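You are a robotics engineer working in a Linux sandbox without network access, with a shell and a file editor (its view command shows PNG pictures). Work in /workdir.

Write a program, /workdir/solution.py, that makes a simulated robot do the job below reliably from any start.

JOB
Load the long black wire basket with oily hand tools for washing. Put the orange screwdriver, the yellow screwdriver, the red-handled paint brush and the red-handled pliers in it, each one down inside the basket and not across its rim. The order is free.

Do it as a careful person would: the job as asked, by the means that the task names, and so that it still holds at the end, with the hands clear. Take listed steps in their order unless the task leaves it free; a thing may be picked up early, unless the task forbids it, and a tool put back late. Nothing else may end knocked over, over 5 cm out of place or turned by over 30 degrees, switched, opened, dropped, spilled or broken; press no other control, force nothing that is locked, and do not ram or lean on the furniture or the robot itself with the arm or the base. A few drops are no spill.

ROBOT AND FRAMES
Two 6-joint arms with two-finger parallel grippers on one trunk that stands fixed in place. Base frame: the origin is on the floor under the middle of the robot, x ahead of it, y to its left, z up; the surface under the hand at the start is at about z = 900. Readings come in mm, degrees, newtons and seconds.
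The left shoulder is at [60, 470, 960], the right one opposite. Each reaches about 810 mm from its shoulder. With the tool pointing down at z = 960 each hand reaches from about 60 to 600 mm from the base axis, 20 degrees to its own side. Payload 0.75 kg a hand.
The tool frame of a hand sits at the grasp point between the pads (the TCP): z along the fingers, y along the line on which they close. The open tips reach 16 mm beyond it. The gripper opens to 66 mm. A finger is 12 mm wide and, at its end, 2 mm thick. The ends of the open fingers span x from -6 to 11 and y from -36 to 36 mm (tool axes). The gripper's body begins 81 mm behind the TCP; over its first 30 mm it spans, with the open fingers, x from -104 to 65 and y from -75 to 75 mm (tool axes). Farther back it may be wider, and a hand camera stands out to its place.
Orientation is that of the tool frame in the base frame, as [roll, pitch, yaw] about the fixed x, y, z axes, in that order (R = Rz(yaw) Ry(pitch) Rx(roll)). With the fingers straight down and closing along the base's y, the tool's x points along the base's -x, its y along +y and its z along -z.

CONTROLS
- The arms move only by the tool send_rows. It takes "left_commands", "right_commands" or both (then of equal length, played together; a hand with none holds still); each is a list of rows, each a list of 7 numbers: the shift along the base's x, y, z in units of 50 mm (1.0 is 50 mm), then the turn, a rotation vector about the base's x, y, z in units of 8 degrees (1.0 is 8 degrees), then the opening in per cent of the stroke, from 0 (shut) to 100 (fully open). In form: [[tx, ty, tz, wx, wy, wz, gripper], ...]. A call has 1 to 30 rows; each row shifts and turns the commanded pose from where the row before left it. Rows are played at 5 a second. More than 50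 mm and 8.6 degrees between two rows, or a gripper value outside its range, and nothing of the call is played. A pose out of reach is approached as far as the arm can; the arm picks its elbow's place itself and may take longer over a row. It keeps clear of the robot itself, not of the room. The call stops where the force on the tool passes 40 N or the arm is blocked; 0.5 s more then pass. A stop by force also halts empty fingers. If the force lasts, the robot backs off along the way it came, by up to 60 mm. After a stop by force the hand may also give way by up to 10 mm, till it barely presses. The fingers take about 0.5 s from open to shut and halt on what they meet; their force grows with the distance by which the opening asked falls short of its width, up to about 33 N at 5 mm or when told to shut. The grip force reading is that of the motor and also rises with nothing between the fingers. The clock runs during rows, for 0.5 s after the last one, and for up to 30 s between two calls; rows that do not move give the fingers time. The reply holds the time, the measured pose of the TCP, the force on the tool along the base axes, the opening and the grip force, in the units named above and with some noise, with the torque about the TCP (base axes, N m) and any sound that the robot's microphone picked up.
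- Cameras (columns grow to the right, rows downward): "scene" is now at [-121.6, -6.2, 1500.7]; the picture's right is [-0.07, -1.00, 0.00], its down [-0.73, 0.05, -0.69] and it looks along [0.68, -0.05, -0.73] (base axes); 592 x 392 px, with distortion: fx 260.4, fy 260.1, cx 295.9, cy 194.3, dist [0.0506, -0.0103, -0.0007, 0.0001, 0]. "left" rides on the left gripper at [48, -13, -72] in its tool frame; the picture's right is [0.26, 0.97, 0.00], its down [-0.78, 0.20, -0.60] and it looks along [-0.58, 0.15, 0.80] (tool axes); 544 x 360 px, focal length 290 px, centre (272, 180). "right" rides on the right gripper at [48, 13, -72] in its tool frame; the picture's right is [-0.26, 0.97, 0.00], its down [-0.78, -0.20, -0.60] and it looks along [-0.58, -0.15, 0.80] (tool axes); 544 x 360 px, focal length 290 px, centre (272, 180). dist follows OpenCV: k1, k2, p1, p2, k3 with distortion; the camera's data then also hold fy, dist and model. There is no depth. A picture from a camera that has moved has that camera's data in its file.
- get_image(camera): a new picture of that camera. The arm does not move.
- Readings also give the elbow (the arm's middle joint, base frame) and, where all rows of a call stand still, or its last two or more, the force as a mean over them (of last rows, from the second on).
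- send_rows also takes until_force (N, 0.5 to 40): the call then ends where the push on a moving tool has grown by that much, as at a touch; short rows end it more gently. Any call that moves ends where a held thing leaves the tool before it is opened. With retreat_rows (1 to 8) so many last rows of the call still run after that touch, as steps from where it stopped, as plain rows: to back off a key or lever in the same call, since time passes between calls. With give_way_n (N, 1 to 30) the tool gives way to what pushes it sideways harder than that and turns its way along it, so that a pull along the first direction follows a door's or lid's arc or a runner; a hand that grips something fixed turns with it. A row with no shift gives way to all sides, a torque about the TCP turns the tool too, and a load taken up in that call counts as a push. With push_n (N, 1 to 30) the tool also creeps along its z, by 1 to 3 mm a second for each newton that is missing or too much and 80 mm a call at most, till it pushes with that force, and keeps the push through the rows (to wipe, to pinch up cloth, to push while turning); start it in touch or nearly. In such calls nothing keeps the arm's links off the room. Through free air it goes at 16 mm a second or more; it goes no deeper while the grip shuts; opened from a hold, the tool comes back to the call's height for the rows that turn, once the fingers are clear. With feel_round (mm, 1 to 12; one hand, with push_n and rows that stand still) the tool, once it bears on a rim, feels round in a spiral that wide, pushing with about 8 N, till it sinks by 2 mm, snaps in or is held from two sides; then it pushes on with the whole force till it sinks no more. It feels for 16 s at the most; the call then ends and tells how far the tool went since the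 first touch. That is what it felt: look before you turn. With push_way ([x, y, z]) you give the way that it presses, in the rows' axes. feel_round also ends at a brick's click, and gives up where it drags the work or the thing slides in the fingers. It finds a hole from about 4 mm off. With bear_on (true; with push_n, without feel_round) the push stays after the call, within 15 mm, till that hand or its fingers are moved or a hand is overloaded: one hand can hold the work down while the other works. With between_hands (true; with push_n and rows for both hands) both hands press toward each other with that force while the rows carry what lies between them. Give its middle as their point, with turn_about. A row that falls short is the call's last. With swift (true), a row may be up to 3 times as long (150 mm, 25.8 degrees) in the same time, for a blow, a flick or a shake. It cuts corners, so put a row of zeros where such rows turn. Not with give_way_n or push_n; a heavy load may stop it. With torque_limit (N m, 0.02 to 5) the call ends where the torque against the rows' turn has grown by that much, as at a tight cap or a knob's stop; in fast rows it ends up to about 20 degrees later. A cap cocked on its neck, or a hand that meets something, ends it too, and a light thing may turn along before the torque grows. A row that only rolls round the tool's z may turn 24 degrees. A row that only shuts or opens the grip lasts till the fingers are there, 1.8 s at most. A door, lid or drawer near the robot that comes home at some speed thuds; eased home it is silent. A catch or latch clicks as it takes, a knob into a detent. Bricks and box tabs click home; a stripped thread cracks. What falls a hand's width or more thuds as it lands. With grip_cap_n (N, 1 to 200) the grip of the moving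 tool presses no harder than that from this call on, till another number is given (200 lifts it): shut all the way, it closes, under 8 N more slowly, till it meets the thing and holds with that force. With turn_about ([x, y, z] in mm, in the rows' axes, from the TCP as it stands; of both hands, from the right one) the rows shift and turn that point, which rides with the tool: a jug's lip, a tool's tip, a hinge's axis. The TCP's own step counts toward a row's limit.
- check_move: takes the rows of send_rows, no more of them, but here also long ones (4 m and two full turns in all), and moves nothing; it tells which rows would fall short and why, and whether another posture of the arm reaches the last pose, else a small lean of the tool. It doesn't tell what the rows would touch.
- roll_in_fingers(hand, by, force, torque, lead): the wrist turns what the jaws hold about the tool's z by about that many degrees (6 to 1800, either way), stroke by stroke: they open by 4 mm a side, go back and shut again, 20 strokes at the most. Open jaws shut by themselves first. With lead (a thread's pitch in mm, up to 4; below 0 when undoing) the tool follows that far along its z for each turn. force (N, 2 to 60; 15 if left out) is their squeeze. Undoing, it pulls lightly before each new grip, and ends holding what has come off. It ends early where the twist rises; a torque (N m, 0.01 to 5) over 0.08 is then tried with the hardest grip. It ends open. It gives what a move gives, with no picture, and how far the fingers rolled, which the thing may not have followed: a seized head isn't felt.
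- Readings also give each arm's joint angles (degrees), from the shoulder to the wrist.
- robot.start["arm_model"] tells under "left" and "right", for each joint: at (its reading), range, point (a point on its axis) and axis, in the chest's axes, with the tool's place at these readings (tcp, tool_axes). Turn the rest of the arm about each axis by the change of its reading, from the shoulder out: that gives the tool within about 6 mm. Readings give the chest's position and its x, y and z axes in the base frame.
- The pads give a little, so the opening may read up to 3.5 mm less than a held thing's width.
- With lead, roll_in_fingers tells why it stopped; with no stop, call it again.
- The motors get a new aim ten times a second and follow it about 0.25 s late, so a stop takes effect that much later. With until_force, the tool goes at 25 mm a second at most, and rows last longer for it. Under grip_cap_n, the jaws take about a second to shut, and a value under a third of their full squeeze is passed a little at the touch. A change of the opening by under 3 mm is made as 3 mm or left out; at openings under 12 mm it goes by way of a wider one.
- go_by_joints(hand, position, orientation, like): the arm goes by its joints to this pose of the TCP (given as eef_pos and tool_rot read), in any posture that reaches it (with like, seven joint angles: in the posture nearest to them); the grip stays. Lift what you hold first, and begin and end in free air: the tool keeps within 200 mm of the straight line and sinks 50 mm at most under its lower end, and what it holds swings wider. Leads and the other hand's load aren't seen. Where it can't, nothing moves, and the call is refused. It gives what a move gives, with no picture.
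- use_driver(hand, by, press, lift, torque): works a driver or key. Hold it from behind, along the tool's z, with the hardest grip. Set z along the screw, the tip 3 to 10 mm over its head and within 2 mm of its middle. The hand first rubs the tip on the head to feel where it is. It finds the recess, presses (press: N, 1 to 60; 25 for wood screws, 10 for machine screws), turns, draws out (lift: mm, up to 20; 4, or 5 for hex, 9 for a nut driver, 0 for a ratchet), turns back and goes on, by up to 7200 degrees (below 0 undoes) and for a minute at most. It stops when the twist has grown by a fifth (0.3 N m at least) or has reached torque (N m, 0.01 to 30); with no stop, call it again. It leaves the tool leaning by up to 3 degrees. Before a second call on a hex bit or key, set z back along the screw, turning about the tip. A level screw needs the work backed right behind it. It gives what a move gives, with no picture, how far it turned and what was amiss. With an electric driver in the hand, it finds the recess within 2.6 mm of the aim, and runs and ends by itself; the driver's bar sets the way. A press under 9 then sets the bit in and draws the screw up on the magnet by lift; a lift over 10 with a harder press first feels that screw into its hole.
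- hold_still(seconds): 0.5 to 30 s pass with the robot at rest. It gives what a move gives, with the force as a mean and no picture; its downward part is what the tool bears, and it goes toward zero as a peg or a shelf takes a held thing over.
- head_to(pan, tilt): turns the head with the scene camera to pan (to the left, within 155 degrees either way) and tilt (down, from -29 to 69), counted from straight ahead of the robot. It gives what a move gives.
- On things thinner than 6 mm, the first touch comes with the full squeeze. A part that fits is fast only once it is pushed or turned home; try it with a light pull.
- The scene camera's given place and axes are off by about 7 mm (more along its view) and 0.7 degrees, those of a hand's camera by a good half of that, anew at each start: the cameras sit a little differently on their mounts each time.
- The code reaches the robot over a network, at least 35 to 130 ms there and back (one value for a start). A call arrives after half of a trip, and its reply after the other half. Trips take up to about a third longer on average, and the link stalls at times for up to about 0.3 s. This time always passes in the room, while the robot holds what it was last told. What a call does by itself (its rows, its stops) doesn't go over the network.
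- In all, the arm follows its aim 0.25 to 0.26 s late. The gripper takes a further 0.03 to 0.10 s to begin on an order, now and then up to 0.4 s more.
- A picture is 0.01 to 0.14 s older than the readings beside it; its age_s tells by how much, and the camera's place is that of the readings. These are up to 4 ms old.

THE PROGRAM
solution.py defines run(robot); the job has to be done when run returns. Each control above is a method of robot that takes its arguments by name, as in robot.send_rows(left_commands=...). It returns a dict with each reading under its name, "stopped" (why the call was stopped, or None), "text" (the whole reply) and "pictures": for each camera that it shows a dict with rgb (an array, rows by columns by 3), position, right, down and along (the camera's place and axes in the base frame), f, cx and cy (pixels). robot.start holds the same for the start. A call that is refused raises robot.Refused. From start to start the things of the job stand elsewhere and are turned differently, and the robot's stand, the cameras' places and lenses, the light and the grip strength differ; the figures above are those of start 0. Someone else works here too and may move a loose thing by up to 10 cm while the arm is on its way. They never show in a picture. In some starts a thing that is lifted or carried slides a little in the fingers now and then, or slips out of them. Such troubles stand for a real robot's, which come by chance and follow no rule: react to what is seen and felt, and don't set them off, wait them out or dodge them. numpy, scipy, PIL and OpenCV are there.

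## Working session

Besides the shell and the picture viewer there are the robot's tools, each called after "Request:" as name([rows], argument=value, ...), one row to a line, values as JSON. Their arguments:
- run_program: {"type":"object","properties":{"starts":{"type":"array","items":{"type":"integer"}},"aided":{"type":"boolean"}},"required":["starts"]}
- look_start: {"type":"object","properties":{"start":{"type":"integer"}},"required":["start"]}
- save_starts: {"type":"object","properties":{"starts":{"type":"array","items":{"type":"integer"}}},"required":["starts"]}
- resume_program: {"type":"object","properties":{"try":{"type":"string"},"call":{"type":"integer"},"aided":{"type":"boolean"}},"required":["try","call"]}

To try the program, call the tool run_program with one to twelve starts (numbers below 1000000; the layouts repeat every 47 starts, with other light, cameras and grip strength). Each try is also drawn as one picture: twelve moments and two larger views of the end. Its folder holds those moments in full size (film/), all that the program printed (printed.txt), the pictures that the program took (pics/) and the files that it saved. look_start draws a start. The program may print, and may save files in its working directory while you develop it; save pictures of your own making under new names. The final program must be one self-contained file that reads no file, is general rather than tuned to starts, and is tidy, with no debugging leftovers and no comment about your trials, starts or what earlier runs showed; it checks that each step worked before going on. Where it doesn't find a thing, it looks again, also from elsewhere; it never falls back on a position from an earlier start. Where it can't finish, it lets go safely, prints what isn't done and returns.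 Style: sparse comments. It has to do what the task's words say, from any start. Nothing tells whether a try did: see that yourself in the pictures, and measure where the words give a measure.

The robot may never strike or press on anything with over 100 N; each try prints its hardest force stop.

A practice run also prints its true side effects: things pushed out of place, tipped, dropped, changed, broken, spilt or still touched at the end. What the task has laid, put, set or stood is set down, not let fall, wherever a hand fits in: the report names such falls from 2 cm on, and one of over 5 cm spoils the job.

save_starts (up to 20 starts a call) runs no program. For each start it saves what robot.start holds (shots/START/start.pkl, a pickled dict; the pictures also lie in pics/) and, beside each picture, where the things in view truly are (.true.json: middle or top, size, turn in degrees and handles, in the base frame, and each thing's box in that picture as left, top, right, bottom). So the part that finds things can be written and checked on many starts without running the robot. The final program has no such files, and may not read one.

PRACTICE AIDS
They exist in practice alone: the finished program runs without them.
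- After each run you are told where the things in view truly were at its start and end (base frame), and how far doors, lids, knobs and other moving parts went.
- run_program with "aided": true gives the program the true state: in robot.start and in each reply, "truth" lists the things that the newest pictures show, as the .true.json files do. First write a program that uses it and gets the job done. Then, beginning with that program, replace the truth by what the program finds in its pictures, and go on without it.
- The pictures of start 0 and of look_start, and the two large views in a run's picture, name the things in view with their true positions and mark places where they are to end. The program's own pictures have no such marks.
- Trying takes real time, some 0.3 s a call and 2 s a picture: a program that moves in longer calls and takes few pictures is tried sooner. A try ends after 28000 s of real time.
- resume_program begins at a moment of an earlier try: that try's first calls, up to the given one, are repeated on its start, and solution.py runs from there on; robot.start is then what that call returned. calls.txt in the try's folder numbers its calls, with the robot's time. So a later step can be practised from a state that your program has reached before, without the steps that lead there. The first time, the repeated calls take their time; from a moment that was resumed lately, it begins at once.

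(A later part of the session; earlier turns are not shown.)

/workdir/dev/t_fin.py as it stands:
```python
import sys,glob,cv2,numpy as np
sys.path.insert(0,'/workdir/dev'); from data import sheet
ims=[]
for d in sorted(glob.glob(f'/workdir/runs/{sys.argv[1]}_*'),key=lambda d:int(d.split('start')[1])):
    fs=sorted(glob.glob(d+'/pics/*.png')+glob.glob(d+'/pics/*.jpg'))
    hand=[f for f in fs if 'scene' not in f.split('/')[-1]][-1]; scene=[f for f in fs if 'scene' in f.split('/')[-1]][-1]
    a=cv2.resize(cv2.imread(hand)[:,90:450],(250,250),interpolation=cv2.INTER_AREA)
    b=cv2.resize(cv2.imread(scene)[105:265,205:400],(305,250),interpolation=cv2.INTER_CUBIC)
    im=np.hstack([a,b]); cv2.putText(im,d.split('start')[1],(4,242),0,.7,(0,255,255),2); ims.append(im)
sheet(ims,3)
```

```bash
cd /workdir && sed -n 1,420p solution.py
```

```text
"""Loads two screwdrivers, a paint brush and a pair of pliers into the wire basket."""
import itertools
from dataclasses import dataclass, replace

import cv2
import numpy as np
from scipy.ndimage import distance_transform_edt
from scipy.spatial import KDTree
from scipy.spatial.transform import Rotation

# Lengths are in mm, angles in degrees, places in the base frame.
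BENCH = 900.
TRAVEL = 1072.  # the hand and its load cross the bench above this height
SIDE = {'left': 1, 'right': -1}
UP = np.array([0., 0., 1.])
DOWN = np.diag([-1., 1., -1.])
STAR = np.vstack([np.eye(3), -np.eye(3)])


def rotation(vector):
    return Rotation.from_rotvec(np.radians(vector)).as_matrix()


def turn_between(a, b):
    return np.degrees(Rotation.from_matrix(b @ a.T).as_rotvec())


def rot_x(angle):
    c, s = np.cos(np.radians(angle)), np.sin(np.radians(angle))
    return np.array([[1, 0, 0], [0, c, -s], [0, s, c]])


def rot_y(angle):
    c, s = np.cos(np.radians(angle)), np.sin(np.radians(angle))
    return np.array([[c, 0, s], [0, 1, 0], [-s, 0, c]])


def rot_z(angle):
    c, s = np.cos(np.radians(angle)), np.sin(np.radians(angle))
    return np.array([[c, -s, 0], [s, c, 0], [0, 0, 1]])


def wrap(angle):
    return (angle + 180) % 360 - 180


def bearing(vector):
    return np.degrees(np.arctan2(vector[1], vector[0]))


def length(vector):
    return float(np.linalg.norm(vector))


def ramp(x, low, high):
    return np.clip((x - low) / (high - low), 0, 1)


class Trouble(Exception):
    """A step did not work out."""


class Blocked(Trouble):
    """A move was stopped by force or fell short."""


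# ---------------------------------------------------------------- arms

UPPER_ARM, FOREARM, WRIST_TO_TCP, CRANK = 305.9, 300., 199.7, 11.31
JOINT_RANGE = np.array([[-100, -70, 2, -120, 12, -165], [100, 68, 170, 120, 122, 165]])  # for planning
JOINT_STOPS = np.array([[-172, -101, 26, -172, -102, -172], [172, 68.7, 175, 172, 123.5, 172]])  # no command goes beyond these


def shoulder(hand):
    return np.array([60., 470. * SIDE[hand], 960.])


def stretch(hand, p, R):
    return np.linalg.norm(p - R[:, 2] * WRIST_TO_TCP - shoulder(hand), axis=-1)


def within_reach(hand, p, R, limit=586):
    """The pose, drawn level toward the shoulder as far as is needed."""
    d = p - R[:, 2] * WRIST_TO_TCP - shoulder(hand)
    room = np.sqrt(max(limit ** 2 - d[2] ** 2, 1))
    return p - d * [1, 1, 0] * max(0, 1 - room / np.hypot(d[0], d[1])), R


def hand_points(opening):
    """Points along the edges of the gripper and its cameras, in tool axes."""
    y = opening / 2
    edges = ([(-4, y + 2, 16.5), (-24, y + 28, -40), (-24, y + 28, -81), (-20, 75, -81), (27, 75, -81), (32, y + 28, -81),
              (32, y + 28, -40), (9, y + 2, 16.5)],
             [(35, 34, -66), (65, 34, -66), (65, 34, -100)], [(-30, 21, -96), (-104, 21, -96), (-104, 21, -135)],
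             [(30, 30, -130), (30, 30, -200)], [(-30, 30, -140), (-30, 30, -200)])
    half = np.vstack([np.linspace(a, b, int(length(np.subtract(b, a)) / 14) + 2) for edge in edges for a, b in zip(edge, edge[1:])])
    return np.unique(np.vstack([half, half * [1, -1, 1]]), axis=0)


def droop(load, swing):
    """How far the points of a load, given from the TCP, may sink if it swings in the fingers by that angle."""
    return np.radians(swing) * np.hypot(load[..., 0], load[..., 1])


def forward(hand, q):
    s = -SIDE[hand]
    fore = rot_z(s * q[0]) @ rot_y(q[1] + q[2])
    R = fore @ rot_z(s * q[3]) @ rot_y(q[4]) @ rot_z(s * q[5])
    elbow = shoulder(hand) + rot_z(s * q[0]) @ rot_y(q[1] + CRANK)[:, 2] * UPPER_ARM
    return elbow + fore[:, 2] * FOREARM + R[:, 2] * WRIST_TO_TCP, R


def inverse(hand, p, R):
    s = -SIDE[hand]
    d = p - R[:, 2] * WRIST_TO_TCP - shoulder(hand)
    bend = np.arccos(np.clip((d @ d - UPPER_ARM ** 2 - FOREARM ** 2) / (2 * UPPER_ARM * FOREARM), -1, 1))
    rise = np.arctan2(np.hypot(d[0], d[1]), d[2]) - np.arctan2(FOREARM * np.sin(bend), UPPER_ARM + FOREARM * np.cos(bend))
    heading, rise, bend = np.degrees([np.arctan2(d[1], d[0]), rise, bend])
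    M = (rot_z(heading) @ rot_y(rise + bend)).T @ R
    wrist = np.degrees([s * np.arctan2(M[1, 2], M[0, 2]), np.arccos(np.clip(M[2, 2], -1, 1)), s * np.arctan2(M[2, 1], -M[2, 0])])
    return np.array([s * heading, rise - CRANK, bend + CRANK, *wrist])


def reachable(hand, p, R, limit=592):
    if stretch(hand, p, R) > limit:
        return False
    q = inverse(hand, p, R)
    return bool(np.all(q > JOINT_RANGE[0]) and np.all(q < JOINT_RANGE[1]))


def line(a, b, step, turn=6.):
    (p0, R0), (p1, R1) = a, b
    w = turn_between(R0, R1)
    n = max(1, int(np.ceil(max(length(p1 - p0) / step, length(w) / turn))))
    return [(p0 + (p1 - p0) * k / n, rotation(w * k / n) @ R0) for k in range(1, n + 1)]


class Arm:
    """One arm, commanded ahead of its target by the lag that friction leaves in each joint."""

    def __init__(self, robot, hand):
        self.robot, self.hand = robot, hand
        self.lag = np.array([[-.4, 0., -.26, .2, -.2, -.3], [.05, 1.7, 1., .6, .35, .15]])  # turning forward, backward
        self.grip = 100.
        self.load = np.zeros((0, 3))
        self.way_out = None
        self.read(robot.start)
        self.command = self.pose

    def read(self, reply):
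        get = lambda name: reply[f'{self.hand}_{name}']
        self.p = np.array(get('eef_pos'), float)
        self.R = Rotation.from_euler('xyz', get('tool_rot'), degrees=True).as_matrix()
        self.pose = self.p, self.R
        self.q = inverse(self.hand, *self.pose)
        self.opening, self.force = get('opening'), get('ft_force')

    @property
    def holding(self):
        return len(self.load) > 0 and self.opening > 3.5

    def send(self, poses):
        poses = [pose for a, b in zip([self.command, *poses], poses) for pose in line(a, b, 48, 8.3)]
        for i in range(0, len(poses), 30):
            rows, start = [], self.command
            for p, R in poses[i:i + 30]:
                rows.append([*map(float, (p - self.command[0]) / 50), *map(float, turn_between(self.command[1], R) / 8), self.grip])
                self.command = p, R
            try:
                reply = self.robot.send_rows(**{f'{self.hand}_commands': rows})
            except self.robot.Refused as refusal:
                self.command = start
                raise Trouble(f'a move was refused: {refusal}') from refusal
            self.read(reply)
            if reply['stopped'] or 'out of reach' in reply['text']:
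                self.command = self.pose
                reason = reply['stopped'] or 'the hand has not got to where it was sent'
                raise (Trouble if 'left the tool' in reason else Blocked)(reason)

    def follow(self, path, learn=True, keen=6.):
        q, start = self.q, self.q
        lag = q - inverse(self.hand, *self.command)
        run = np.zeros(6)
        poses = []
        for pose in path:
            step = inverse(self.hand, *pose) - q
            q = q + step
            lag = np.clip(lag - keen * step, *self.lag)
            run = np.where(run * step > 0, run + step, step)
            poses.append(forward(self.hand, np.clip(q - lag, *JOINT_STOPS)))
        self.send(poses)
        if learn:
            lag = self.q - inverse(self.hand, *self.command)
            moved = (np.abs(run) > 1) | ((self.q - start) * np.sign(run) > .15)
            ahead = np.where(moved & (run > 0), lag, np.minimum(self.lag[0], lag))
            behind = np.where(moved & (run < 0), lag, np.maximum(self.lag[1], lag))
            self.lag = np.array([np.minimum(ahead, behind - .1), behind]).clip(-4, 4)

    def glide(self, path):
        """Follows a path through free air. Near full stretch friction reads as a large force, so a stop there is not final."""
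        for _ in range(4):
            try:
                return self.follow(path)
            except Blocked:
                if stretch(self.hand, *self.pose) < 555:
                    raise
                path = path[np.argmin([length(p - self.p) for p, _ in path]):]
        self.follow(path)

    def move(self, p, R=None, step=30., within=None):
        target = np.array(p, float), self.R if R is None else R
        self.follow(line(self.pose, target, step))
        for _ in range(3 if within else 0):
            if length(self.p - target[0]) < within:
                break
            self.follow([target], keen=12.)

    def parts(self):
        """Clouds of points whose hulls hold the hand, the two links and the load."""
        base, wrist = shoulder(self.hand), self.p - self.R[:, 2] * WRIST_TO_TCP
        elbow = base + rot_z(-SIDE[self.hand] * self.q[0]) @ rot_y(self.q[1] + CRANK)[:, 2] * UPPER_ARM
        links = [np.vstack([a + 65 * STAR, b + 65 * STAR]) for a, b in ((base, elbow), (elbow, wrist))]
        return links + [self.p + (points[:, None] + 12 * STAR).reshape(-1, 3) @ self.R.T
                        for points in (hand_points(self.opening), self.load)]

    def lowest(self, p, R, swing=0.):
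        load = self.load @ R.T
        return p[2] + np.r_[hand_points(self.opening) @ R[2], load[:, 2] - droop(load, swing)].min()

    def aloft(self, p, R):
        """The pose, raised until the hand and its load are clear of everything on the bench."""
        return within_reach(self.hand, p + UP * max(0, TRAVEL - 4 - self.lowest(p, R, 22)), R, 588)

    def swing(self, p, R):
        """Moves through free air by turning each joint evenly."""
        turns = inverse(self.hand, p, R) - self.q
        at = lambda t: self.aloft(*forward(self.hand, self.q + turns * t))
        coarse = [at(t) for t in np.linspace(0, 1, 21)]
        need = max(max(length(b[0] - a[0]) / 36, length(turn_between(a[1], b[1])) / 7) for a, b in zip(coarse, coarse[1:]))
        t = np.linspace(0, 1, int(need * 26) + 3)[1:]
        self.glide(line(self.pose, coarse[0], 25) + [at(s) for s in t - np.sin(2 * np.pi * t) / 22])

    def set_opening(self, opening):
        self.grip = float(np.clip(opening / .66, 0, 100))
        try:
            self.send([self.command] * 2)
        except Blocked:  # the fingertips have pressed on the bench, and the hand has given way
            self.send([self.command] * 2)

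    def let_go(self, opening):
        self.load = self.load[:0]
        self.set_opening(opening)
        self.send([self.command] * 3)

    def back_out(self):
        if self.way_out is not None:
            self.glide(line(self.pose, self.way_out, 15))
            self.way_out = None

    def park(self):
        p, R = np.array([200, 600 * SIDE[self.hand], 1180.]), rot_z(40 * SIDE[self.hand]) @ DOWN
        if length(self.p - p) > 40:
            self.swing(p, R)

    def touch_down(self, p, R, expected):
        """Advances the fingers from p in small steps until they stop sinking; above the expected height it may be friction."""
        step = np.clip(length(p - shoulder(self.hand)) / 125, 1.5, 3)  # the arm is stiffer close in
        stalled = 0
        for z in np.arange(p[2] - step, expected - 28, -step):
            before = self.pose
            try:
                self.follow([(p + R[:, 2] * (z - p[2]) / R[2, 2], R)], learn=False)
            except Blocked:
                if before[0][2] > expected + 10:
                    raise
                return self.move(*before, step=6)
            stalled = stalled + 1 if before[0][2] - self.p[2] < .4 * step else 0
            behind = (self.p[2] - z) / step
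            if (stalled >= 2 and behind > 1.5 + 2.2 * ramp(self.p[2] - expected, 3, 7)) or (stalled and self.force[2] > 28):
                return self.follow([self.pose], learn=False)
        raise Trouble('the bench was not felt')


# ---------------------------------------------------------------- pictures

# Outline of one finger as its hand camera sees it, in tool axes; y counts from the pad.
FINGER = np.array([[14.4, 20.7, -21.6], [7.2, .9, 18.], [-2.5, .4, 16.7], [-19.1, 5., -26.6]])


def lookup(image, uv):
    flat = uv.reshape(-1, uv.shape[-2], 2).clip(-50, 5000).astype(np.float32)
    return cv2.remap(image, flat[..., 0], flat[..., 1], cv2.INTER_LINEAR).reshape(uv.shape[:-1])


class View:
    """An undistorted picture with its camera, its log brightness and its colours."""

    def __init__(self, picture):
        self.f, self.centre = picture['f'], np.array([picture['cx'], picture['cy']])
        self.place = np.array(picture['position'], float)
        self.axes = Rotation.from_matrix(np.array([picture['right'], picture['down'], picture['along']], float).T).as_matrix()
        rgb = np.array(picture['rgb'], np.float32)
        self.free = np.ones(rgb.shape[:2], np.float32)
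        self.hand = None  # the pose of the hand that carries the camera
        if 'dist' in picture:
            K = np.array([[self.f, 0, self.centre[0]], [0, picture['fy'], self.centre[1]], [0, 0, 1]])
            square = K.copy()
            square[1, 1] = self.f
            rgb, self.free = (cv2.undistort(a, K, np.array(picture['dist'], float), None, square) for a in (rgb, self.free))
        self.light = np.log(rgb.mean(2) + 25)
        top = rgb.max(2)
        grey = (top > 60) & (top < 235) & (top - rgb.min(2) < .4 * top)
        if grey.sum() > 500:
            rgb /= np.median(rgb[grey] / rgb[grey].mean(1, keepdims=True), 0)
        self.hsv = cv2.cvtColor(cv2.GaussianBlur(rgb, (0, 0), .6), cv2.COLOR_RGB2HSV)

    def pixels_in(self, size, point):
        return int(size * self.f / length(point - self.place)) | 1

    def paint(self, tool, near):
        """How surely each pixel has the colour of the tool's handle, from 0 to 1."""
        h, s, v = self.hsv.transpose(2, 0, 1)
        off = np.maximum(tool.hues[0] - wrap(h), wrap(h) - tool.hues[1])
        sure = (ramp(off, 8, 0) * ramp(s / tool.saturation, .35, .8) * ramp(s * v, 10, 28)).astype(np.float32)
        return cv2.morphologyEx(sure, cv2.MORPH_CLOSE, np.ones((max(3, self.pixels_in(6, near)),) * 2)) * self.free

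    def shifted(self, shift, turn=np.zeros(3), about=np.zeros(3)):
        other = object.__new__(View)
        T = rotation(turn)
        other.__dict__.update(self.__dict__, axes=T @ self.axes, place=about + shift + T @ (self.place - about))
        return other

    def without(self, points, rim=1):
        other = self.shifted(np.zeros(3))
        other.free = self.free.copy()
        other.cover(other.free, points, 0, rim)
        return other

    def project(self, points):
        c = (points - self.place) @ self.axes
        return c[..., :2] / np.maximum(c[..., 2:], 1e-3) * self.f + self.centre

    def sample(self, image, points):
        return lookup(image, self.project(points))

    def cover(self, image, points, value, rim=1):
        """Paints the convex hull of the points into an image."""
        points = points[(points - self.place) @ self.axes[:, 2] > 20]
        if len(points):
            hull = cv2.convexHull(self.project(points).clip(-3000, 3000).astype(np.int32))
            cv2.fillConvexPoly(image, hull, value)
            cv2.polylines(image, [hull], True, value, rim)


class HandCamera:
    """Takes pictures and finds, from the fingers in them, how the camera sits on its mount."""
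    SHIFTS = np.stack(np.meshgrid(*[np.arange(-9, 9.1, .75)] * 2, np.arange(-12, 12.1, 1.5)), -1).reshape(-1, 3)

    def __init__(self, arm):
        self.arm = arm
        view = View(arm.robot.start['pictures'][arm.hand])
        self.place, self.axes = (view.place - arm.p) @ arm.R, arm.R.T @ view.axes
        self.votes = -.02 * (self.SHIFTS ** 2).sum(1)
        self.first = self.study(view, True)

    def fingers(self):
        return [(FINGER + [0, self.arm.opening / 2, 0]) * [1, side, 1] for side in (-1, 1)]

    def pixels(self, view, points, shift):
        c = (points - self.place - shift) @ self.axes
        return c[..., :2] / c[..., 2:] * view.f + view.centre

    def calibrate(self, view):
        light = cv2.GaussianBlur(view.light, (0, 0), 1.)
        for outline in self.fingers():
            inner = self.pixels(view, outline, 0).mean(0)
            for a, b, n in zip(outline, outline[1:], (12, 5, 12)):
                points = a + np.linspace(.1, .9, n)[:, None] * (b - a)
                uv = self.pixels(view, points, 0)
                out = (uv[-1] - uv[0])[::-1] * [1, -1]
                out *= 1.5 * np.sign(out @ (uv[0] - inner)) / length(out)
                uv = self.pixels(view, points, self.SHIFTS[:, None])
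                self.votes += np.clip(lookup(light, uv + out) - lookup(light, uv - out), -.3, .9).sum(1)

    def look(self, empty=True):
        return self.study(View(self.arm.robot.get_image(camera=self.arm.hand)['pictures'][self.arm.hand]), empty)

    def study(self, view, empty):
        if empty:
            self.calibrate(view)
        shift = self.SHIFTS[self.votes.argmax()]
        for outline in self.fingers():
            uv = self.pixels(view, outline, shift)
            wedge = np.array([uv[1] + 6 * (uv[0] - uv[1]), uv[1], uv[2], uv[2] + 6 * (uv[3] - uv[2])]).astype(np.int32)
            cv2.fillPoly(view.free, [wedge], 0)
            cv2.polylines(view.free, [wedge], True, 0, 9)
        R = view.axes @ self.axes.T
        view.hand = view.place - R @ self.place, R
        return view.shifted(R @ shift)


# ---------------------------------------------------------------- the tools


def symmetric(*profile):
    half = np.array(profile, float)
    return np.vstack([half, half[::-1] * [1, -1]])


def bent_rod(*profile):
    rod = np.array(profile, float)
    tangent = np.gradient(rod[:, :2], axis=0)
    side = tangent[:, ::-1] * [-1, 1] / np.linalg.norm(tangent, axis=1, keepdims=True) * rod[:, 2:]
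    return np.vstack([rod[:, :2] + side, (rod[:, :2] - side)[::-1]])


def outline(polygons, spacing):
    """Evenly spaced points round the polygons, with their outward normals."""
    points, normals = [], []
    for polygon in polygons:
```

Request:
run_program(starts=[195,196,197,198,199,200,201,202,203,204,205,206], aided=false)

```text
start 195: the program ran to its end; ended at 410 s after 287 calls; force stops 0; side effects: none; picture: runs/042_start195/film.png
truly, at the start (base frame, mm): orange screwdriver middle [268.0, -74.0, 920.0], turned 87.0 degrees; yellow screwdriver middle [296.0, -331.0, 913.0], turned -68.0 degrees; paint brush middle [352.0, 324.0, 908.0], turned -55.0 degrees; ring pliers middle [629.0, -523.0, 906.0], turned 91.0 degrees; hex key middle [404.0, -434.0, 902.0], turned -175.0 degrees; shift solenoid middle [472.0, -660.0, 1011.0], turned -158.0 degrees; shift solenoid middle [486.0, -692.0, 1011.0], turned -158.0 degrees; shift solenoid middle [496.0, -720.0, 1011.0], turned -158.0 degrees; shift solenoid middle [506.0, -751.0, 1011.0], turned -158.0 degrees; valve body middle [454.0, -775.0, 1010.0], turned -158.0 degrees; clutch drum middle [421.0, -759.0, 940.0], turned -90.0 degrees; shift solenoid middle [518.0, -782.0, 1011.0], turned -158.0 degrees; funnel middle [580.0, 240.0, 962.0], turned -90.0 degrees; pliers handle middle [641.0, -475.0, 906.0], turned to -0.0 degrees (shut 0.0, open 24.0); mesh basket middle [428.0, -118.0, 972.0], turned 95.0 degrees
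truly, at the end (base frame, mm): orange screwdriver middle [393.0, -151.0, 920.0], turned 99.0 degrees; yellow screwdriver middle [447.0, -102.0, 917.0], turned 96.0 degrees; paint brush middle [451.0, -49.0, 929.0], turned -79.0 degrees; ring pliers middle [445.0, -107.0, 949.0], turned -33.0 degrees; shift solenoid middle [472.0, -660.0, 1011.0], turned -158.0 degrees; shift solenoid middle [486.0, -692.0, 1011.0], turned -158.0 degrees; valve body middle [454.0, -775.0, 1010.0], turned -158.0 degrees; clutch drum middle [421.0, -759.0, 940.0], turned -90.0 degrees; shift solenoid middle [496.0, -720.0, 1011.0], turned -158.0 degrees; shift solenoid middle [506.0, -751.0, 1011.0], turned -158.0 degrees; shift solenoid middle [518.0, -782.0, 1011.0], turned -158.0 degrees
truly, parts that move: pliers handle turns from 0 (shut) to 24 (open) degrees: -0 at the start, -0 to 5.6 on the way, 5.6 at the end; pump hub bush slides from 0 (shut) to 15 (open) mm: 0 at the start, 0 to 0 on the way, 0 at the end; tester on key slides from 0 (shut) to 2 (open) mm: -0 at the start, -0 to -0 on the way, -0 at the end; test key slides from 0 (shut) to 2 (open) mm: -0 at the start, -0 to -0 on the way, -0 at the end
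All four tools are in the basket.

start 196: the program ran to its end; ended at 488 s after 320 calls; force stops 0; side effects: none; picture: runs/042_start196/film.png
truly, at the start (base frame, mm): orange screwdriver middle [332.0, 1.0, 920.0], turned 73.0 degrees; yellow screwdriver middle [379.0, -364.0, 913.0], turned 90.0 degrees; paint brush middle [441.0, 384.0, 908.0], turned -85.0 degrees; ring pliers middle [673.0, -400.0, 906.0], turned 132.0 degrees; shift solenoid middle [522.0, -610.0, 1011.0], turned -158.0 degrees; hex key middle [454.0, -384.0, 902.0], turned -175.0 degrees; shift solenoid middle [536.0, -642.0, 1011.0], turned -158.0 degrees; shift solenoid middle [546.0, -670.0, 1011.0], turned -158.0 degrees; clutch drum middle [471.0, -709.0, 940.0], turned -90.0 degrees; valve body middle [504.0, -725.0, 1010.0], turned -158.0 degrees; shift solenoid middle [556.0, -701.0, 1011.0], turned -158.0 degrees; shift solenoid middle [568.0, -732.0, 1011.0], turned -158.0 degrees; funnel middle [630.0, 290.0, 962.0], turned -90.0 degrees; pliers handle middle [651.0, -356.0, 906.0], turned to -0.0 degrees (shut 0.0, open 24.0)
truly, at the end (base frame, mm): orange screwdriver middle [515.0, -81.0, 917.0], turned 84.0 degrees; yellow screwdriver middle [481.0, -122.0, 911.0], turned -100.0 degrees; paint brush middle [455.0, -62.0, 913.0], turned 87.0 degrees; ring pliers middle [494.0, -56.0, 930.0], turned 169.0 degrees; shift solenoid middle [522.0, -610.0, 1011.0], turned -158.0 degrees; valve body middle [504.0, -725.0, 1010.0], turned -158.0 degrees; clutch drum middle [471.0, -709.0, 940.0], turned -90.0 degrees; shift solenoid middle [536.0, -642.0, 1011.0], turned -158.0 degrees; shift solenoid middle [546.0, -670.0, 1011.0], turned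 -158.0 degrees; shift solenoid middle [556.0, -701.0, 1011.0], turned -158.0 degrees; hex key middle [454.0, -384.0, 902.0], turned -175.0 degrees; shift solenoid middle [568.0, -732.0, 1011.0], turned -158.0 degrees
truly, parts that move: pliers handle turns from 0 (shut) to 24 (open) degrees: -0 at the start, -0 to 9.2 on the way, 4.1 at the end; test key slides from 0 (shut) to 2 (open) mm: -0 at the start, -0 to -0 on the way, -0 at the end; tester on key slides from 0 (shut) to 2 (open) mm: -0 at the start, -0 to -0 on the way, -0 at the end; bath start key slides from 0 (shut) to 2 (open) mm: -0 at the start, -0 to -0 on the way, -0 at the end; bath heat key slides from 0 (shut) to 2 (open) mm: -0 at the start, -0 to -0 on the way, -0 at the end; pump hub bush slides from 0 (shut) to 15 (open) mm: 0 at the start, 0 to 0 on the way, 0 at the end
paint brush: stopped in row 6 (left hand): the held thing left the tool; the commanded pose is now the measured one
pliers: it is no longer under the hand
All four tools are in the basket.

start 197: the program ran to its end; ended at 396 s after 267 calls; force stops 0; side effects: none; picture: runs/042_start197/film.png
truly, at the start (base frame, mm): orange screwdriver middle [303.0, -64.0, 920.0], turned 61.0 degrees; mesh basket top [445.0, -130.0, 905.0], turned -90.0 degrees; yellow screwdriver middle [294.0, -367.0, 913.0], turned 136.0 degrees; paint brush middle [332.0, 254.0, 908.0], turned -151.0 degrees; ring pliers middle [585.0, -564.0, 906.0], turned 34.0 degrees; mesh basket middle [445.0, -130.0, 972.0], turned -90.0 degrees; hex key middle [404.0, -484.0, 902.0], turned -175.0 degrees; pump hub bush middle [600.0, 690.0, 945.0], slid to 0.0 (shut 0.0, open 15.0); pump hub middle [600.0, 690.0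, 920.0], turned -90.0 degrees; funnel middle [580.0, 190.0, 962.0], turned -90.0 degrees
truly, at the end (base frame, mm): orange screwdriver middle [417.0, -175.0, 923.0], turned 98.0 degrees; mesh basket top [445.0, -130.0, 905.0], turned -90.0 degrees; yellow screwdriver middle [429.0, -119.0, 917.0], turned 101.0 degrees; paint brush middle [464.0, -83.0, 912.0], turned 98.0 degrees; ring pliers middle [463.0, -140.0, 928.0], turned 170.0 degrees; shift solenoid middle [472.0, -710.0, 1011.0], turned -158.0 degrees; hex key middle [404.0, -484.0, 902.0], turned -175.0 degrees; shift solenoid middle [486.0, -742.0, 1011.0], turned -158.0 degrees; shift solenoid middle [496.0, -770.0, 1011.0], turned -158.0 degrees; clutch drum middle [421.0, -809.0, 940.0], turned -90.0 degrees; valve body middle [454.0, -825.0, 1010.0], turned -158.0 degrees; shift solenoid middle [506.0, -801.0, 1011.0], turned -158.0 degrees; shift solenoid middle [518.0, -832.0, 1011.0], turned -158.0 degrees
truly, parts that move: pump hub bush slides from 0 (shut) to 15 (open) mm: 0 at the start, 0 to 0 on the way, 0 at the end; bath heat key slides from 0 (shut) to 2 (open) mm: -0 at the start, -0 to -0 on the way, -0 at the end; test key slides from 0 (shut) to 2 (open) mm: -0 at the start, -0 to -0 on the way, -0 at the end; pliers handle turns from 0 (shut) to 24 (open) degrees: -0 at the start, -0 to 9.8 on the way, 4.4 at the end; tester on key slides from 0 (shut) to 2 (open) mm: -0 at the start, -0 to -0 on the way, -0 at the end; sun gear bush slides from 0 (shut) to 15 (open) mm: 0 at the start, 0 to 0 on the way, 0 at the end
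All four tools are in the basket.

start 198: the program ran to its end; ended at 661 s after 439 calls; force stops 0; side effects: none; picture: runs/042_start198/film.png
truly, at the start (base frame, mm): orange screwdriver middle [410.0, 64.0, 920.0], turned 88.0 degrees; mesh basket top [495.0, -30.0, 905.0], turned -90.0 degrees; yellow screwdriver middle [347.0, -289.0, 913.0], turned -50.0 degrees; paint brush middle [454.0, 371.0, 908.0], turned -78.0 degrees; ring pliers middle [666.0, -416.0, 906.0], turned -154.0 degrees; shift solenoid middle [522.0, -610.0, 1011.0], turned -158.0 degrees; hex key middle [454.0, -384.0, 902.0], turned -175.0 degrees; shift solenoid middle [536.0, -642.0, 1011.0], turned -158.0 degrees; shift solenoid middle [546.0, -670.0, 1011.0], turned -158.0 degrees; clutch drum middle [471.0, -709.0, 940.0], turned -90.0 degrees; valve body middle [504.0, -725.0, 1010.0], turned -158.0 degrees; shift solenoid middle [556.0, -701.0, 1011.0], turned -158.0 degrees; shift solenoid middle [568.0, -732.0, 1011.0], turned -158.0 degrees; pliers handle middle [617.0, -425.0, 906.0], turned to -0.0 degrees (shut 0.0, open 24.0); funnel middle [630.0, 290.0, 962.0], turned -90.0 degrees
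truly, at the end (base frame, mm): orange screwdriver middle [523.0, -79.0, 941.0], turned 82.0 degrees; mesh basket top [497.0, -30.0, 905.0], turned -90.0 degrees; yellow screwdriver middle [526.0, -33.0, 914.0], turned 85.0 degrees; paint brush middle [510.0, 2.0, 936.0], turned 102.0 degrees; ring pliers middle [468.0, -33.0, 921.0], turned -1.0 degrees; shift solenoid middle [522.0, -610.0, 1011.0], turned -158.0 degrees; valve body middle [504.0, -725.0, 1010.0], turned -158.0 degrees; clutch drum middle [471.0, -709.0, 940.0], turned -90.0 degrees; shift solenoid middle [536.0, -642.0, 1011.0], turned -158.0 degrees; shift solenoid middle [546.0, -670.0, 1011.0], turned -158.0 degrees; shift solenoid middle [556.0, -701.0, 1011.0], turned -158.0 degrees; hex key middle [454.0, -384.0, 902.0], turned -175.0 degrees; shift solenoid middle [568.0, -732.0, 1011.0], turned -158.0 degrees
truly, parts that move: pliers handle turns from 0 (shut) to 24 (open) degrees: -0 at the start, -0 to 5.5 on the way, 5.5 at the end; tester on key slides from 0 (shut) to 2 (open) mm: -0 at the start, -0 to -0 on the way, -0 at the end; test key slides from 0 (shut) to 2 (open) mm: -0 at the start, -0 to -0 on the way, -0 at the end; pump hub bush slides from 0 (shut) to 15 (open) mm: 0 at the start, 0 to 0 on the way, 0 at the end
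orange screwdriver: it was not seen from above
orange screwdriver: stopped in row 10 (right hand): the held thing left the tool; the commanded pose is now the measured one
orange screwdriver: a finger has not come down to the bench
paint brush: stopped in row 9 (left hand): the held thing left the tool; the commanded pose is now the measured one
All four tools are in the basket.

start 199: the program ran to its end; ended at 558 s after 403 calls; force stops 0; side effects: none; picture: runs/042_start199/film.png
truly, at the start (base frame, mm): orange screwdriver middle [274.0, -35.0, 920.0], turned -101.0 degrees; mesh basket top [445.0, -80.0, 905.0], turned -90.0 degrees; yellow screwdriver middle [305.0, -294.0, 913.0], turned -124.0 degrees; paint brush middle [358.0, 292.0, 908.0], turned 92.0 degrees; ring pliers middle [611.0, -451.0, 906.0], turned -103.0 degrees; hex key middle [404.0, -434.0, 902.0], turned -175.0 degrees; shift solenoid middle [472.0, -660.0, 1011.0], turned -158.0 degrees; shift solenoid middle [486.0, -692.0, 1011.0], turned -158.0 degrees; shift solenoid middle [496.0, -720.0, 1011.0], turned -158.0 degrees; shift solenoid middle [506.0, -751.0, 1011.0], turned -158.0 degrees; pliers handle middle [588.0, -494.0, 906.0], turned to -0.0 degrees (shut 0.0, open 24.0); valve body middle [454.0, -775.0, 1010.0], turned -158.0 degrees; clutch drum middle [421.0, -759.0, 940.0], turned -90.0 degrees; shift solenoid middle [518.0, -782.0, 1011.0], turned -158.0 degrees; funnel middle [580.0, 240.0, 962.0], turned -90.0 degrees
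truly, at the end (base frame, mm): orange screwdriver middle [479.0, -118.0, 920.0], turned 86.0 degrees; mesh basket top [445.0, -79.0, 905.0], turned -90.0 degrees; yellow screwdriver middle [444.0, -80.0, 915.0], turned 77.0 degrees; paint brush middle [439.0, -84.0, 926.0], turned 92.0 degrees; ring pliers middle [449.0, -12.0, 929.0], turned 162.0 degrees; shift solenoid middle [472.0, -660.0, 1011.0], turned -158.0 degrees; shift solenoid middle [486.0, -692.0, 1011.0], turned -158.0 degrees; valve body middle [454.0, -775.0, 1010.0], turned -158.0 degrees; shift solenoid middle [496.0, -720.0, 1011.0], turned -158.0 degrees; clutch drum middle [421.0, -759.0, 940.0], turned -90.0 degrees; hex key middle [404.0, -434.0, 902.0], turned -175.0 degrees; shift solenoid middle [506.0, -751.0, 1011.0], turned -158.0 degrees; shift solenoid middle [518.0, -782.0, 1011.0], turned -158.0 degrees; shift solenoid middle [536.0, -838.0, 1011.0], turned -158.0 degrees
truly, parts that move: pliers handle turns from 0 (shut) to 24 (open) degrees: -0 at the start, -0 to 4 on the way, 4 at the end; test key slides from 0 (shut) to 2 (open) mm: -0 at the start, -0 to -0 on the way, -0 at the end; tester on key slides from 0 (shut) to 2 (open) mm: -0 at the start, -0 to -0 on the way, -0 at the end; pump hub bush slides from 0 (shut) to 15 (open) mm: 0 at the start, 0 to 0 on the way, 0 at the end; probe arm turns from -9 (shut) to 106 (open) degrees: 106 at the start, 106 to 106 on the way, 106 at the end
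yellow screwdriver: stopped in row 9 (right hand): the held thing left the tool; the commanded pose is now the measured one
yellow screwdriver: it is no longer under the hand
yellow screwdriver: stopped in row 10 (right hand): the held thing left the tool; the commanded pose is now the measured one
pliers: stopped in row 11 (right hand): the held thing left the tool; the commanded pose is now the measured one
All four tools are in the basket.

start 200: the program ran to its end; ended at 551 s after 409 calls; force stops 0; side effects: none; picture: runs/042_start200/film.png
truly, at the start (base frame, mm): orange screwdriver middle [292.0, 17.0, 920.0], turned -60.0 degrees; yellow screwdriver middle [351.0, -386.0, 913.0], turned 85.0 degrees; paint brush middle [325.0, 400.0, 908.0], turned 120.0 degrees; ring pliers middle [762.0, -379.0, 906.0], turned 73.0 degrees; shift solenoid middle [472.0, -610.0, 1011.0], turned -158.0 degrees; hex key middle [404.0, -384.0, 902.0], turned -175.0 degrees; shift solenoid middle [486.0, -642.0, 1011.0], turned -158.0 degrees; shift solenoid middle [496.0, -670.0, 1011.0], turned -158.0 degrees; valve body middle [454.0, -725.0, 1010.0], turned -158.0 degrees; shift solenoid middle [506.0, -701.0, 1011.0], turned -158.0 degrees; clutch drum middle [421.0, -709.0, 940.0], turned -90.0 degrees; shift solenoid middle [518.0, -732.0, 1011.0], turned -158.0 degrees; funnel middle [580.0, 290.0, 962.0], turned -90.0 degrees; shift solenoid middle [536.0, -788.0, 1011.0], turned -158.0 degrees
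truly, at the end (base frame, mm): orange screwdriver middle [456.0, -8.0, 927.0], turned -81.0 degrees; mesh basket top [445.0, -30.0, 905.0], turned -90.0 degrees; yellow screwdriver middle [473.0, -76.0, 911.0], turned 80.0 degrees; paint brush middle [477.0, 16.0, 928.0], turned 93.0 degrees; ring pliers middle [423.0, 3.0, 933.0], turned -10.0 degrees; shift solenoid middle [472.0, -610.0, 1011.0], turned -158.0 degrees; shift solenoid middle [486.0, -642.0, 1011.0], turned -158.0 degrees; valve body middle [454.0, -725.0, 1010.0], turned -158.0 degrees; clutch drum middle [421.0, -709.0, 940.0], turned -90.0 degrees; shift solenoid middle [496.0, -670.0, 1011.0], turned -158.0 degrees; shift solenoid middle [506.0, -701.0, 1011.0], turned -158.0 degrees; shift solenoid middle [518.0, -732.0, 1011.0], turned -158.0 degrees; hex key middle [404.0, -384.0, 902.0], turned -175.0 degrees; shift solenoid middle [536.0, -788.0, 1011.0], turned -158.0 degrees
truly, parts that move: test key slides from 0 (shut) to 2 (open) mm: -0 at the start, -0 to -0 on the way, -0 at the end; tester on key slides from 0 (shut) to 2 (open) mm: -0 at the start, -0 to -0 on the way, -0 at the end; pliers handle turns from 0 (shut) to 24 (open) degrees: -0 at the start, -0 to 7.1 on the way, 3.6 at the end; pump hub bush slides from 0 (shut) to 15 (open) mm: 0 at the start, 0 to 0 on the way, 0 at the end
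yellow screwdriver: stopped in row 10 (right hand): the held thing left the tool; the commanded pose is now the measured one
orange screwdriver: stopped in row 7 (right hand): the held thing left the tool; the commanded pose is now the measured one
All four tools are in the basket.

start 201: the program ran to its end; ended at 451 s after 299 calls; force stops 0; side effects: none; picture: runs/042_start201/film.png
truly, at the start (base frame, mm): orange screwdriver middle [389.0, -15.0, 920.0], turned -84.0 degrees; yellow screwdriver middle [334.0, -347.0, 913.0], turned 97.0 degrees; paint brush middle [462.0, 262.0, 908.0], turned 57.0 degrees; ring pliers middle [539.0, -526.0, 906.0], turned -77.0 degrees; mesh basket middle [495.0, -80.0, 972.0], turned -90.0 degrees
truly, at the end (base frame, mm): orange screwdriver middle [489.0, -77.0, 922.0], turned -85.0 degrees; mesh basket top [496.0, -80.0, 905.0], turned -90.0 degrees; yellow screwdriver middle [509.0, -154.0, 914.0], turned -100.0 degrees; paint brush middle [517.0, -13.0, 942.0], turned -91.0 degrees; ring pliers middle [488.0, -151.0, 926.0], turned 148.0 degrees; shift solenoid middle [522.0, -660.0, 1011.0], turned -158.0 degrees; shift solenoid middle [536.0, -692.0, 1011.0], turned -158.0 degrees; clutch drum middle [471.0, -759.0, 940.0], turned -90.0 degrees; valve body middle [504.0, -775.0, 1010.0], turned -158.0 degrees; hex key middle [454.0, -434.0, 902.0], turned -175.0 degrees; shift solenoid middle [546.0, -720.0, 1011.0], turned -158.0 degrees; shift solenoid middle [556.0, -751.0, 1011.0], turned -158.0 degrees
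truly, parts that move: pliers handle turns from 0 (shut) to 24 (open) degrees: -0 at the start, -0 to 9.1 on the way, 3.8 at the end; bath heat key slides from 0 (shut) to 2 (open) mm: -0 at the start, -0 to -0 on the way, -0 at the end; bath start key slides from 0 (shut) to 2 (open) mm: -0 at the start, -0 to -0 on the way, -0 at the end; pump hub bush slides from 0 (shut) to 15 (open) mm: 0 at the start, 0 to 0 on the way, 0 at the end; test key slides from 0 (shut) to 2 (open) mm: -0 at the start, -0 to -0 on the way, -0 at the end; tester on key slides from 0 (shut) to 2 (open) mm: -0 at the start, -0 to -0 on the way, -0 at the end; probe arm turns from -9 (shut) to 106 (open) degrees: 106 at the start, 106 to 106 on the way, 106 at the end
yellow screwdriver: it is no longer under the hand
All four tools are in the basket.

start 202: the program ran to its end; ended at 461 s after 324 calls; force stops 0; side effects: none; picture: runs/042_start202/film.png
truly, at the start (base frame, mm): orange screwdriver middle [376.0, -95.0, 920.0], turned 104.0 degrees; yellow screwdriver middle [382.0, -419.0, 913.0], turned 114.0 degrees; paint brush middle [376.0, 214.0, 908.0], turned -167.0 degrees; ring pliers middle [652.0, -527.0, 906.0], turned 64.0 degrees; hex key middle [454.0, -434.0, 902.0], turned -175.0 degrees; mesh basket middle [495.0, -80.0, 972.0], turned -90.0 degrees
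truly, at the end (base frame, mm): orange screwdriver middle [507.0, -59.0, 918.0], turned -82.0 degrees; yellow screwdriver middle [516.0, -124.0, 911.0], turned 82.0 degrees; paint brush middle [463.0, -92.0, 928.0], turned 87.0 degrees; ring pliers middle [503.0, -115.0, 927.0], turned -21.0 degrees; shift solenoid middle [522.0, -660.0, 1011.0], turned -158.0 degrees; shift solenoid middle [536.0, -692.0, 1011.0], turned -158.0 degrees; clutch drum middle [471.0, -759.0, 940.0], turned -90.0 degrees; valve body middle [504.0, -775.0, 1010.0], turned -158.0 degrees; hex key middle [454.0, -434.0, 902.0], turned -175.0 degrees; shift solenoid middle [546.0, -720.0, 1011.0], turned -158.0 degrees; shift solenoid middle [556.0, -751.0, 1011.0], turned -158.0 degrees; shift solenoid middle [568.0, -782.0, 1011.0], turned -158.0 degrees
truly, parts that move: pliers handle turns from 0 (shut) to 24 (open) degrees: -0 at the start, -0 to 10.3 on the way, 10.3 at the end; tester on key slides from 0 (shut) to 2 (open) mm: -0 at the start, -0 to -0 on the way, -0 at the end; bath heat key slides from 0 (shut) to 2 (open) mm: -0 at the start, -0 to -0 on the way, -0 at the end; test key slides from 0 (shut) to 2 (open) mm: -0 at the start, -0 to -0 on the way, -0 at the end; pump hub bush slides from 0 (shut) to 15 (open) mm: 0 at the start, 0 to 0 on the way, 0 at the end
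yellow screwdriver: it is no longer under the hand
All four tools are in the basket.

start 203: the program ran to its end; ended at 482 s after 338 calls; force stops 0; side effects: none; picture: runs/042_start203/film.png
truly, at the start (base frame, mm): orange screwdriver middle [389.0, -68.0, 920.0], turned -99.0 degrees; mesh basket top [495.0, -30.0, 905.0], turned -90.0 degrees; yellow screwdriver middle [388.0, -313.0, 913.0], turned 107.0 degrees; paint brush middle [452.0, 369.0, 908.0], turned -83.0 degrees; ring pliers middle [616.0, -399.0, 906.0], turned -107.0 degrees; shift solenoid middle [522.0, -610.0, 1011.0], turned -158.0 degrees; hex key middle [454.0, -384.0, 902.0], turned -175.0 degrees; shift solenoid middle [536.0, -642.0, 1011.0], turned -158.0 degrees; shift solenoid middle [546.0, -670.0, 1011.0], turned -158.0 degrees; clutch drum middle [471.0, -709.0, 940.0], turned -90.0 degrees; valve body middle [504.0, -725.0, 1010.0], turned -158.0 degrees; shift solenoid middle [556.0, -701.0, 1011.0], turned -158.0 degrees; pliers handle middle [590.0, -441.0, 906.0], turned to -0.0 degrees (shut 0.0, open 24.0); shift solenoid middle [568.0, -732.0, 1011.0], turned -158.0 degrees; funnel middle [630.0, 290.0, 962.0], turned -90.0 degrees
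truly, at the end (base frame, mm): orange screwdriver middle [514.0, 20.0, 924.0], turned 93.0 degrees; mesh basket top [495.0, -30.0, 905.0], turned -90.0 degrees; yellow screwdriver middle [478.0, -64.0, 909.0], turned 79.0 degrees; paint brush middle [473.0, 38.0, 916.0], turned -89.0 degrees; ring pliers middle [477.0, -82.0, 936.0], turned -10.0 degrees; shift solenoid middle [522.0, -610.0, 1011.0], turned -158.0 degrees; clutch drum middle [471.0, -709.0, 940.0], turned -90.0 degrees; valve body middle [504.0, -725.0, 1010.0], turned -158.0 degrees; shift solenoid middle [536.0, -642.0, 1011.0], turned -158.0 degrees; shift solenoid middle [546.0, -670.0, 1011.0], turned -158.0 degrees; shift solenoid middle [556.0, -701.0, 1011.0], turned -158.0 degrees; shift solenoid middle [568.0, -732.0, 1011.0], turned -158.0 degrees
truly, parts that move: pliers handle turns from 0 (shut) to 24 (open) degrees: -0 at the start, -0 to 3.5 on the way, 3.5 at the end; bath heat key slides from 0 (shut) to 2 (open) mm: -0 at the start, -0 to -0 on the way, -0 at the end; bath start key slides from 0 (shut) to 2 (open) mm: -0 at the start, -0 to -0 on the way, -0 at the end; pump hub bush slides from 0 (shut) to 15 (open) mm: 0 at the start, 0 to 0 on the way, 0 at the end; test key slides from 0 (shut) to 2 (open) mm: -0 at the start, -0 to -0 on the way, -0 at the end; tester on key slides from 0 (shut) to 2 (open) mm: -0 at the start, -0 to -0 on the way, -0 at the end
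paint brush: it is no longer under the hand
paint brush: stopped in row 7 (left hand): the held thing left the tool; the commanded pose is now the measured one
All four tools are in the basket.

start 204: the program ran to its end; ended at 457 s after 284 calls; force stops 0; side effects: none; picture: runs/042_start204/film.png
truly, at the start (base frame, mm): orange screwdriver middle [299.0, -21.0, 920.0], turned -114.0 degrees; yellow screwdriver middle [328.0, -391.0, 913.0], turned -97.0 degrees; paint brush middle [360.0, 288.0, 908.0], turned -13.0 degrees; ring pliers middle [477.0, -502.0, 906.0], turned -4.0 degrees; hex key middle [404.0, -434.0, 902.0], turned -175.0 degrees; shift solenoid middle [472.0, -660.0, 1011.0], turned -158.0 degrees; shift solenoid middle [486.0, -692.0, 1011.0], turned -158.0 degrees; pliers handle middle [524.0, -518.0, 906.0], turned to -0.0 degrees (shut 0.0, open 24.0); shift solenoid middle [496.0, -720.0, 1011.0], turned -158.0 degrees; shift solenoid middle [506.0, -751.0, 1011.0], turned -158.0 degrees; valve body middle [454.0, -775.0, 1010.0], turned -158.0 degrees; clutch drum middle [421.0, -759.0, 940.0], turned -90.0 degrees; shift solenoid middle [518.0, -782.0, 1011.0], turned -158.0 degrees; funnel middle [580.0, 240.0, 962.0], turned -90.0 degrees
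truly, at the end (base frame, mm): orange screwdriver middle [450.0, -52.0, 917.0], turned 89.0 degrees; yellow screwdriver middle [475.0, -83.0, 914.0], turned 90.0 degrees; paint brush middle [457.0, -69.0, 939.0], turned 103.0 degrees; ring pliers middle [473.0, -70.0, 963.0], turned 28.0 degrees; shift solenoid middle [472.0, -660.0, 1011.0], turned -158.0 degrees; shift solenoid middle [486.0, -692.0, 1011.0], turned -158.0 degrees; valve body middle [454.0, -775.0, 1010.0], turned -158.0 degrees; shift solenoid middle [496.0, -720.0, 1011.0], turned -158.0 degrees; clutch drum middle [421.0, -759.0, 940.0], turned -90.0 degrees; hex key middle [404.0, -434.0, 902.0], turned -175.0 degrees; shift solenoid middle [506.0, -751.0, 1011.0], turned -158.0 degrees; shift solenoid middle [518.0, -782.0, 1011.0], turned -158.0 degrees; shift solenoid middle [536.0, -838.0, 1011.0], turned -158.0 degrees
truly, parts that move: pliers handle turns from 0 (shut) to 24 (open) degrees: -0 at the start, -0 to 8.7 on the way, 8.7 at the end; test key slides from 0 (shut) to 2 (open) mm: -0 at the start, -0 to -0 on the way, -0 at the end; tester on key slides from 0 (shut) to 2 (open) mm: -0 at the start, -0 to -0 on the way, -0 at the end; pump hub bush slides from 0 (shut) to 15 (open) mm: 0 at the start, 0 to 0 on the way, 0 at the end
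All four tools are in the basket.

start 205: the program ran to its end; ended at 475 s after 325 calls; force stops 1, the hardest at 40 N; side effects: none; picture: runs/042_start205/film.png
truly, at the start (base frame, mm): orange screwdriver middle [285.0, 12.0, 920.0], turned 102.0 degrees; mesh basket top [421.0, -62.0, 905.0], turned -91.0 degrees; yellow screwdriver middle [285.0, -368.0, 913.0], turned 76.0 degrees; paint brush middle [362.0, 343.0, 908.0], turned 179.0 degrees; ring pliers middle [543.0, -509.0, 906.0], turned 48.0 degrees; hex key middle [404.0, -434.0, 902.0], turned -175.0 degrees; mesh basket middle [421.0, -62.0, 972.0], turned -91.0 degrees; funnel middle [580.0, 240.0, 962.0], turned -90.0 degrees
truly, at the end (base frame, mm): orange screwdriver middle [411.0, -25.0, 921.0], turned -92.0 degrees; mesh basket top [421.0, -62.0, 905.0], turned -91.0 degrees; yellow screwdriver middle [429.0, -56.0, 917.0], turned 87.0 degrees; paint brush middle [454.0, -73.0, 928.0], turned 92.0 degrees; ring pliers middle [402.0, -82.0, 927.0], turned -12.0 degrees; shift solenoid middle [472.0, -660.0, 1011.0], turned -158.0 degrees; shift solenoid middle [486.0, -692.0, 1011.0], turned -158.0 degrees; valve body middle [454.0, -775.0, 1010.0], turned -158.0 degrees; shift solenoid middle [496.0, -720.0, 1011.0], turned -158.0 degrees; hex key middle [404.0, -434.0, 902.0], turned -175.0 degrees; clutch drum middle [421.0, -759.0, 940.0], turned -90.0 degrees; shift solenoid middle [506.0, -751.0, 1011.0], turned -158.0 degrees; shift solenoid middle [518.0, -782.0, 1011.0], turned -158.0 degrees
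truly, parts that move: pliers handle turns from 0 (shut) to 24 (open) degrees: -0 at the start, -0 to 8.4 on the way, 8.4 at the end; tester on key slides from 0 (shut) to 2 (open) mm: -0 at the start, -0 to -0 on the way, -0 at the end; test key slides from 0 (shut) to 2 (open) mm: -0 at the start, -0 to -0 on the way, -0 at the end; pump hub bush slides from 0 (shut) to 15 (open) mm: 0 at the start, 0 to 0 on the way, 0 at the end
yellow screwdriver: stopped in row 1 (right hand): the force on the tool passed its limit at 40 N (the readings are from after the stop); the commanded pose is now the measured one
All four tools are in the basket.

start 206: the program ran to its end; ended at 500 s after 309 calls; force stops 0; side effects: none; picture: runs/042_start206/film.png
truly, at the start (base frame, mm): orange screwdriver middle [384.0, 29.0, 920.0], turned -65.0 degrees; mesh basket top [545.0, 20.0, 905.0], turned -90.0 degrees; yellow screwdriver middle [432.0, -245.0, 913.0], turned -68.0 degrees; paint brush middle [435.0, 451.0, 908.0], turned -95.0 degrees; ring pliers middle [653.0, -372.0, 906.0], turned 58.0 degrees; shift solenoid middle [572.0, -560.0, 1011.0], turned -158.0 degrees; shift solenoid middle [586.0, -592.0, 1011.0], turned -158.0 degrees; hex key middle [504.0, -334.0, 902.0], turned -175.0 degrees; clutch drum middle [521.0, -659.0, 940.0], turned -90.0 degrees; shift solenoid middle [596.0, -620.0, 1011.0], turned -158.0 degrees; valve body middle [554.0, -675.0, 1010.0], turned -158.0 degrees; shift solenoid middle [606.0, -651.0, 1011.0], turned -158.0 degrees; shift solenoid middle [618.0, -682.0, 1011.0], turned -158.0 degrees
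truly, at the end (base frame, mm): orange screwdriver middle [571.0, 31.0, 917.0], turned -88.0 degrees; mesh basket top [548.0, 20.0, 905.0], turned -90.0 degrees; yellow screwdriver middle [525.0, -27.0, 912.0], turned 94.0 degrees; paint brush middle [570.0, -28.0, 928.0], turned 96.0 degrees; ring pliers middle [571.0, -47.0, 941.0], turned 165.0 degrees; clutch drum middle [521.0, -659.0, 940.0], turned -90.0 degrees; valve body middle [554.0, -675.0, 1010.0], turned -158.0 degrees; shift solenoid middle [572.0, -560.0, 1011.0], turned -158.0 degrees; shift solenoid middle [586.0, -592.0, 1011.0], turned -158.0 degrees; shift solenoid middle [596.0, -620.0, 1011.0], turned -158.0 degrees
truly, parts that move: tester on key slides from 0 (shut) to 2 (open) mm: -0 at the start, -0 to -0 on the way, -0 at the end; bath heat key slides from 0 (shut) to 2 (open) mm: -0 at the start, -0 to -0 on the way, -0 at the end; test key slides from 0 (shut) to 2 (open) mm: -0 at the start, -0 to -0 on the way, -0 at the end; pliers handle turns from 0 (shut) to 24 (open) degrees: -0 at the start, -0 to 11.1 on the way, -0 at the end; probe arm turns from -9 (shut) to 106 (open) degrees: 106 at the start, 106 to 106 on the way, 106 at the end; pump hub bush slides from 0 (shut) to 15 (open) mm: 0 at the start, 0 to 0 on the way, 0 at the end; bath start key slides from 0 (shut) to 2 (open) mm: -0 at the start, -0 to -0 on the way, -0 at the end
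All four tools are in the basket.
```

```bash
cd /workdir && python3 dev/t_fin.py 042
```

```text
(no output)
```

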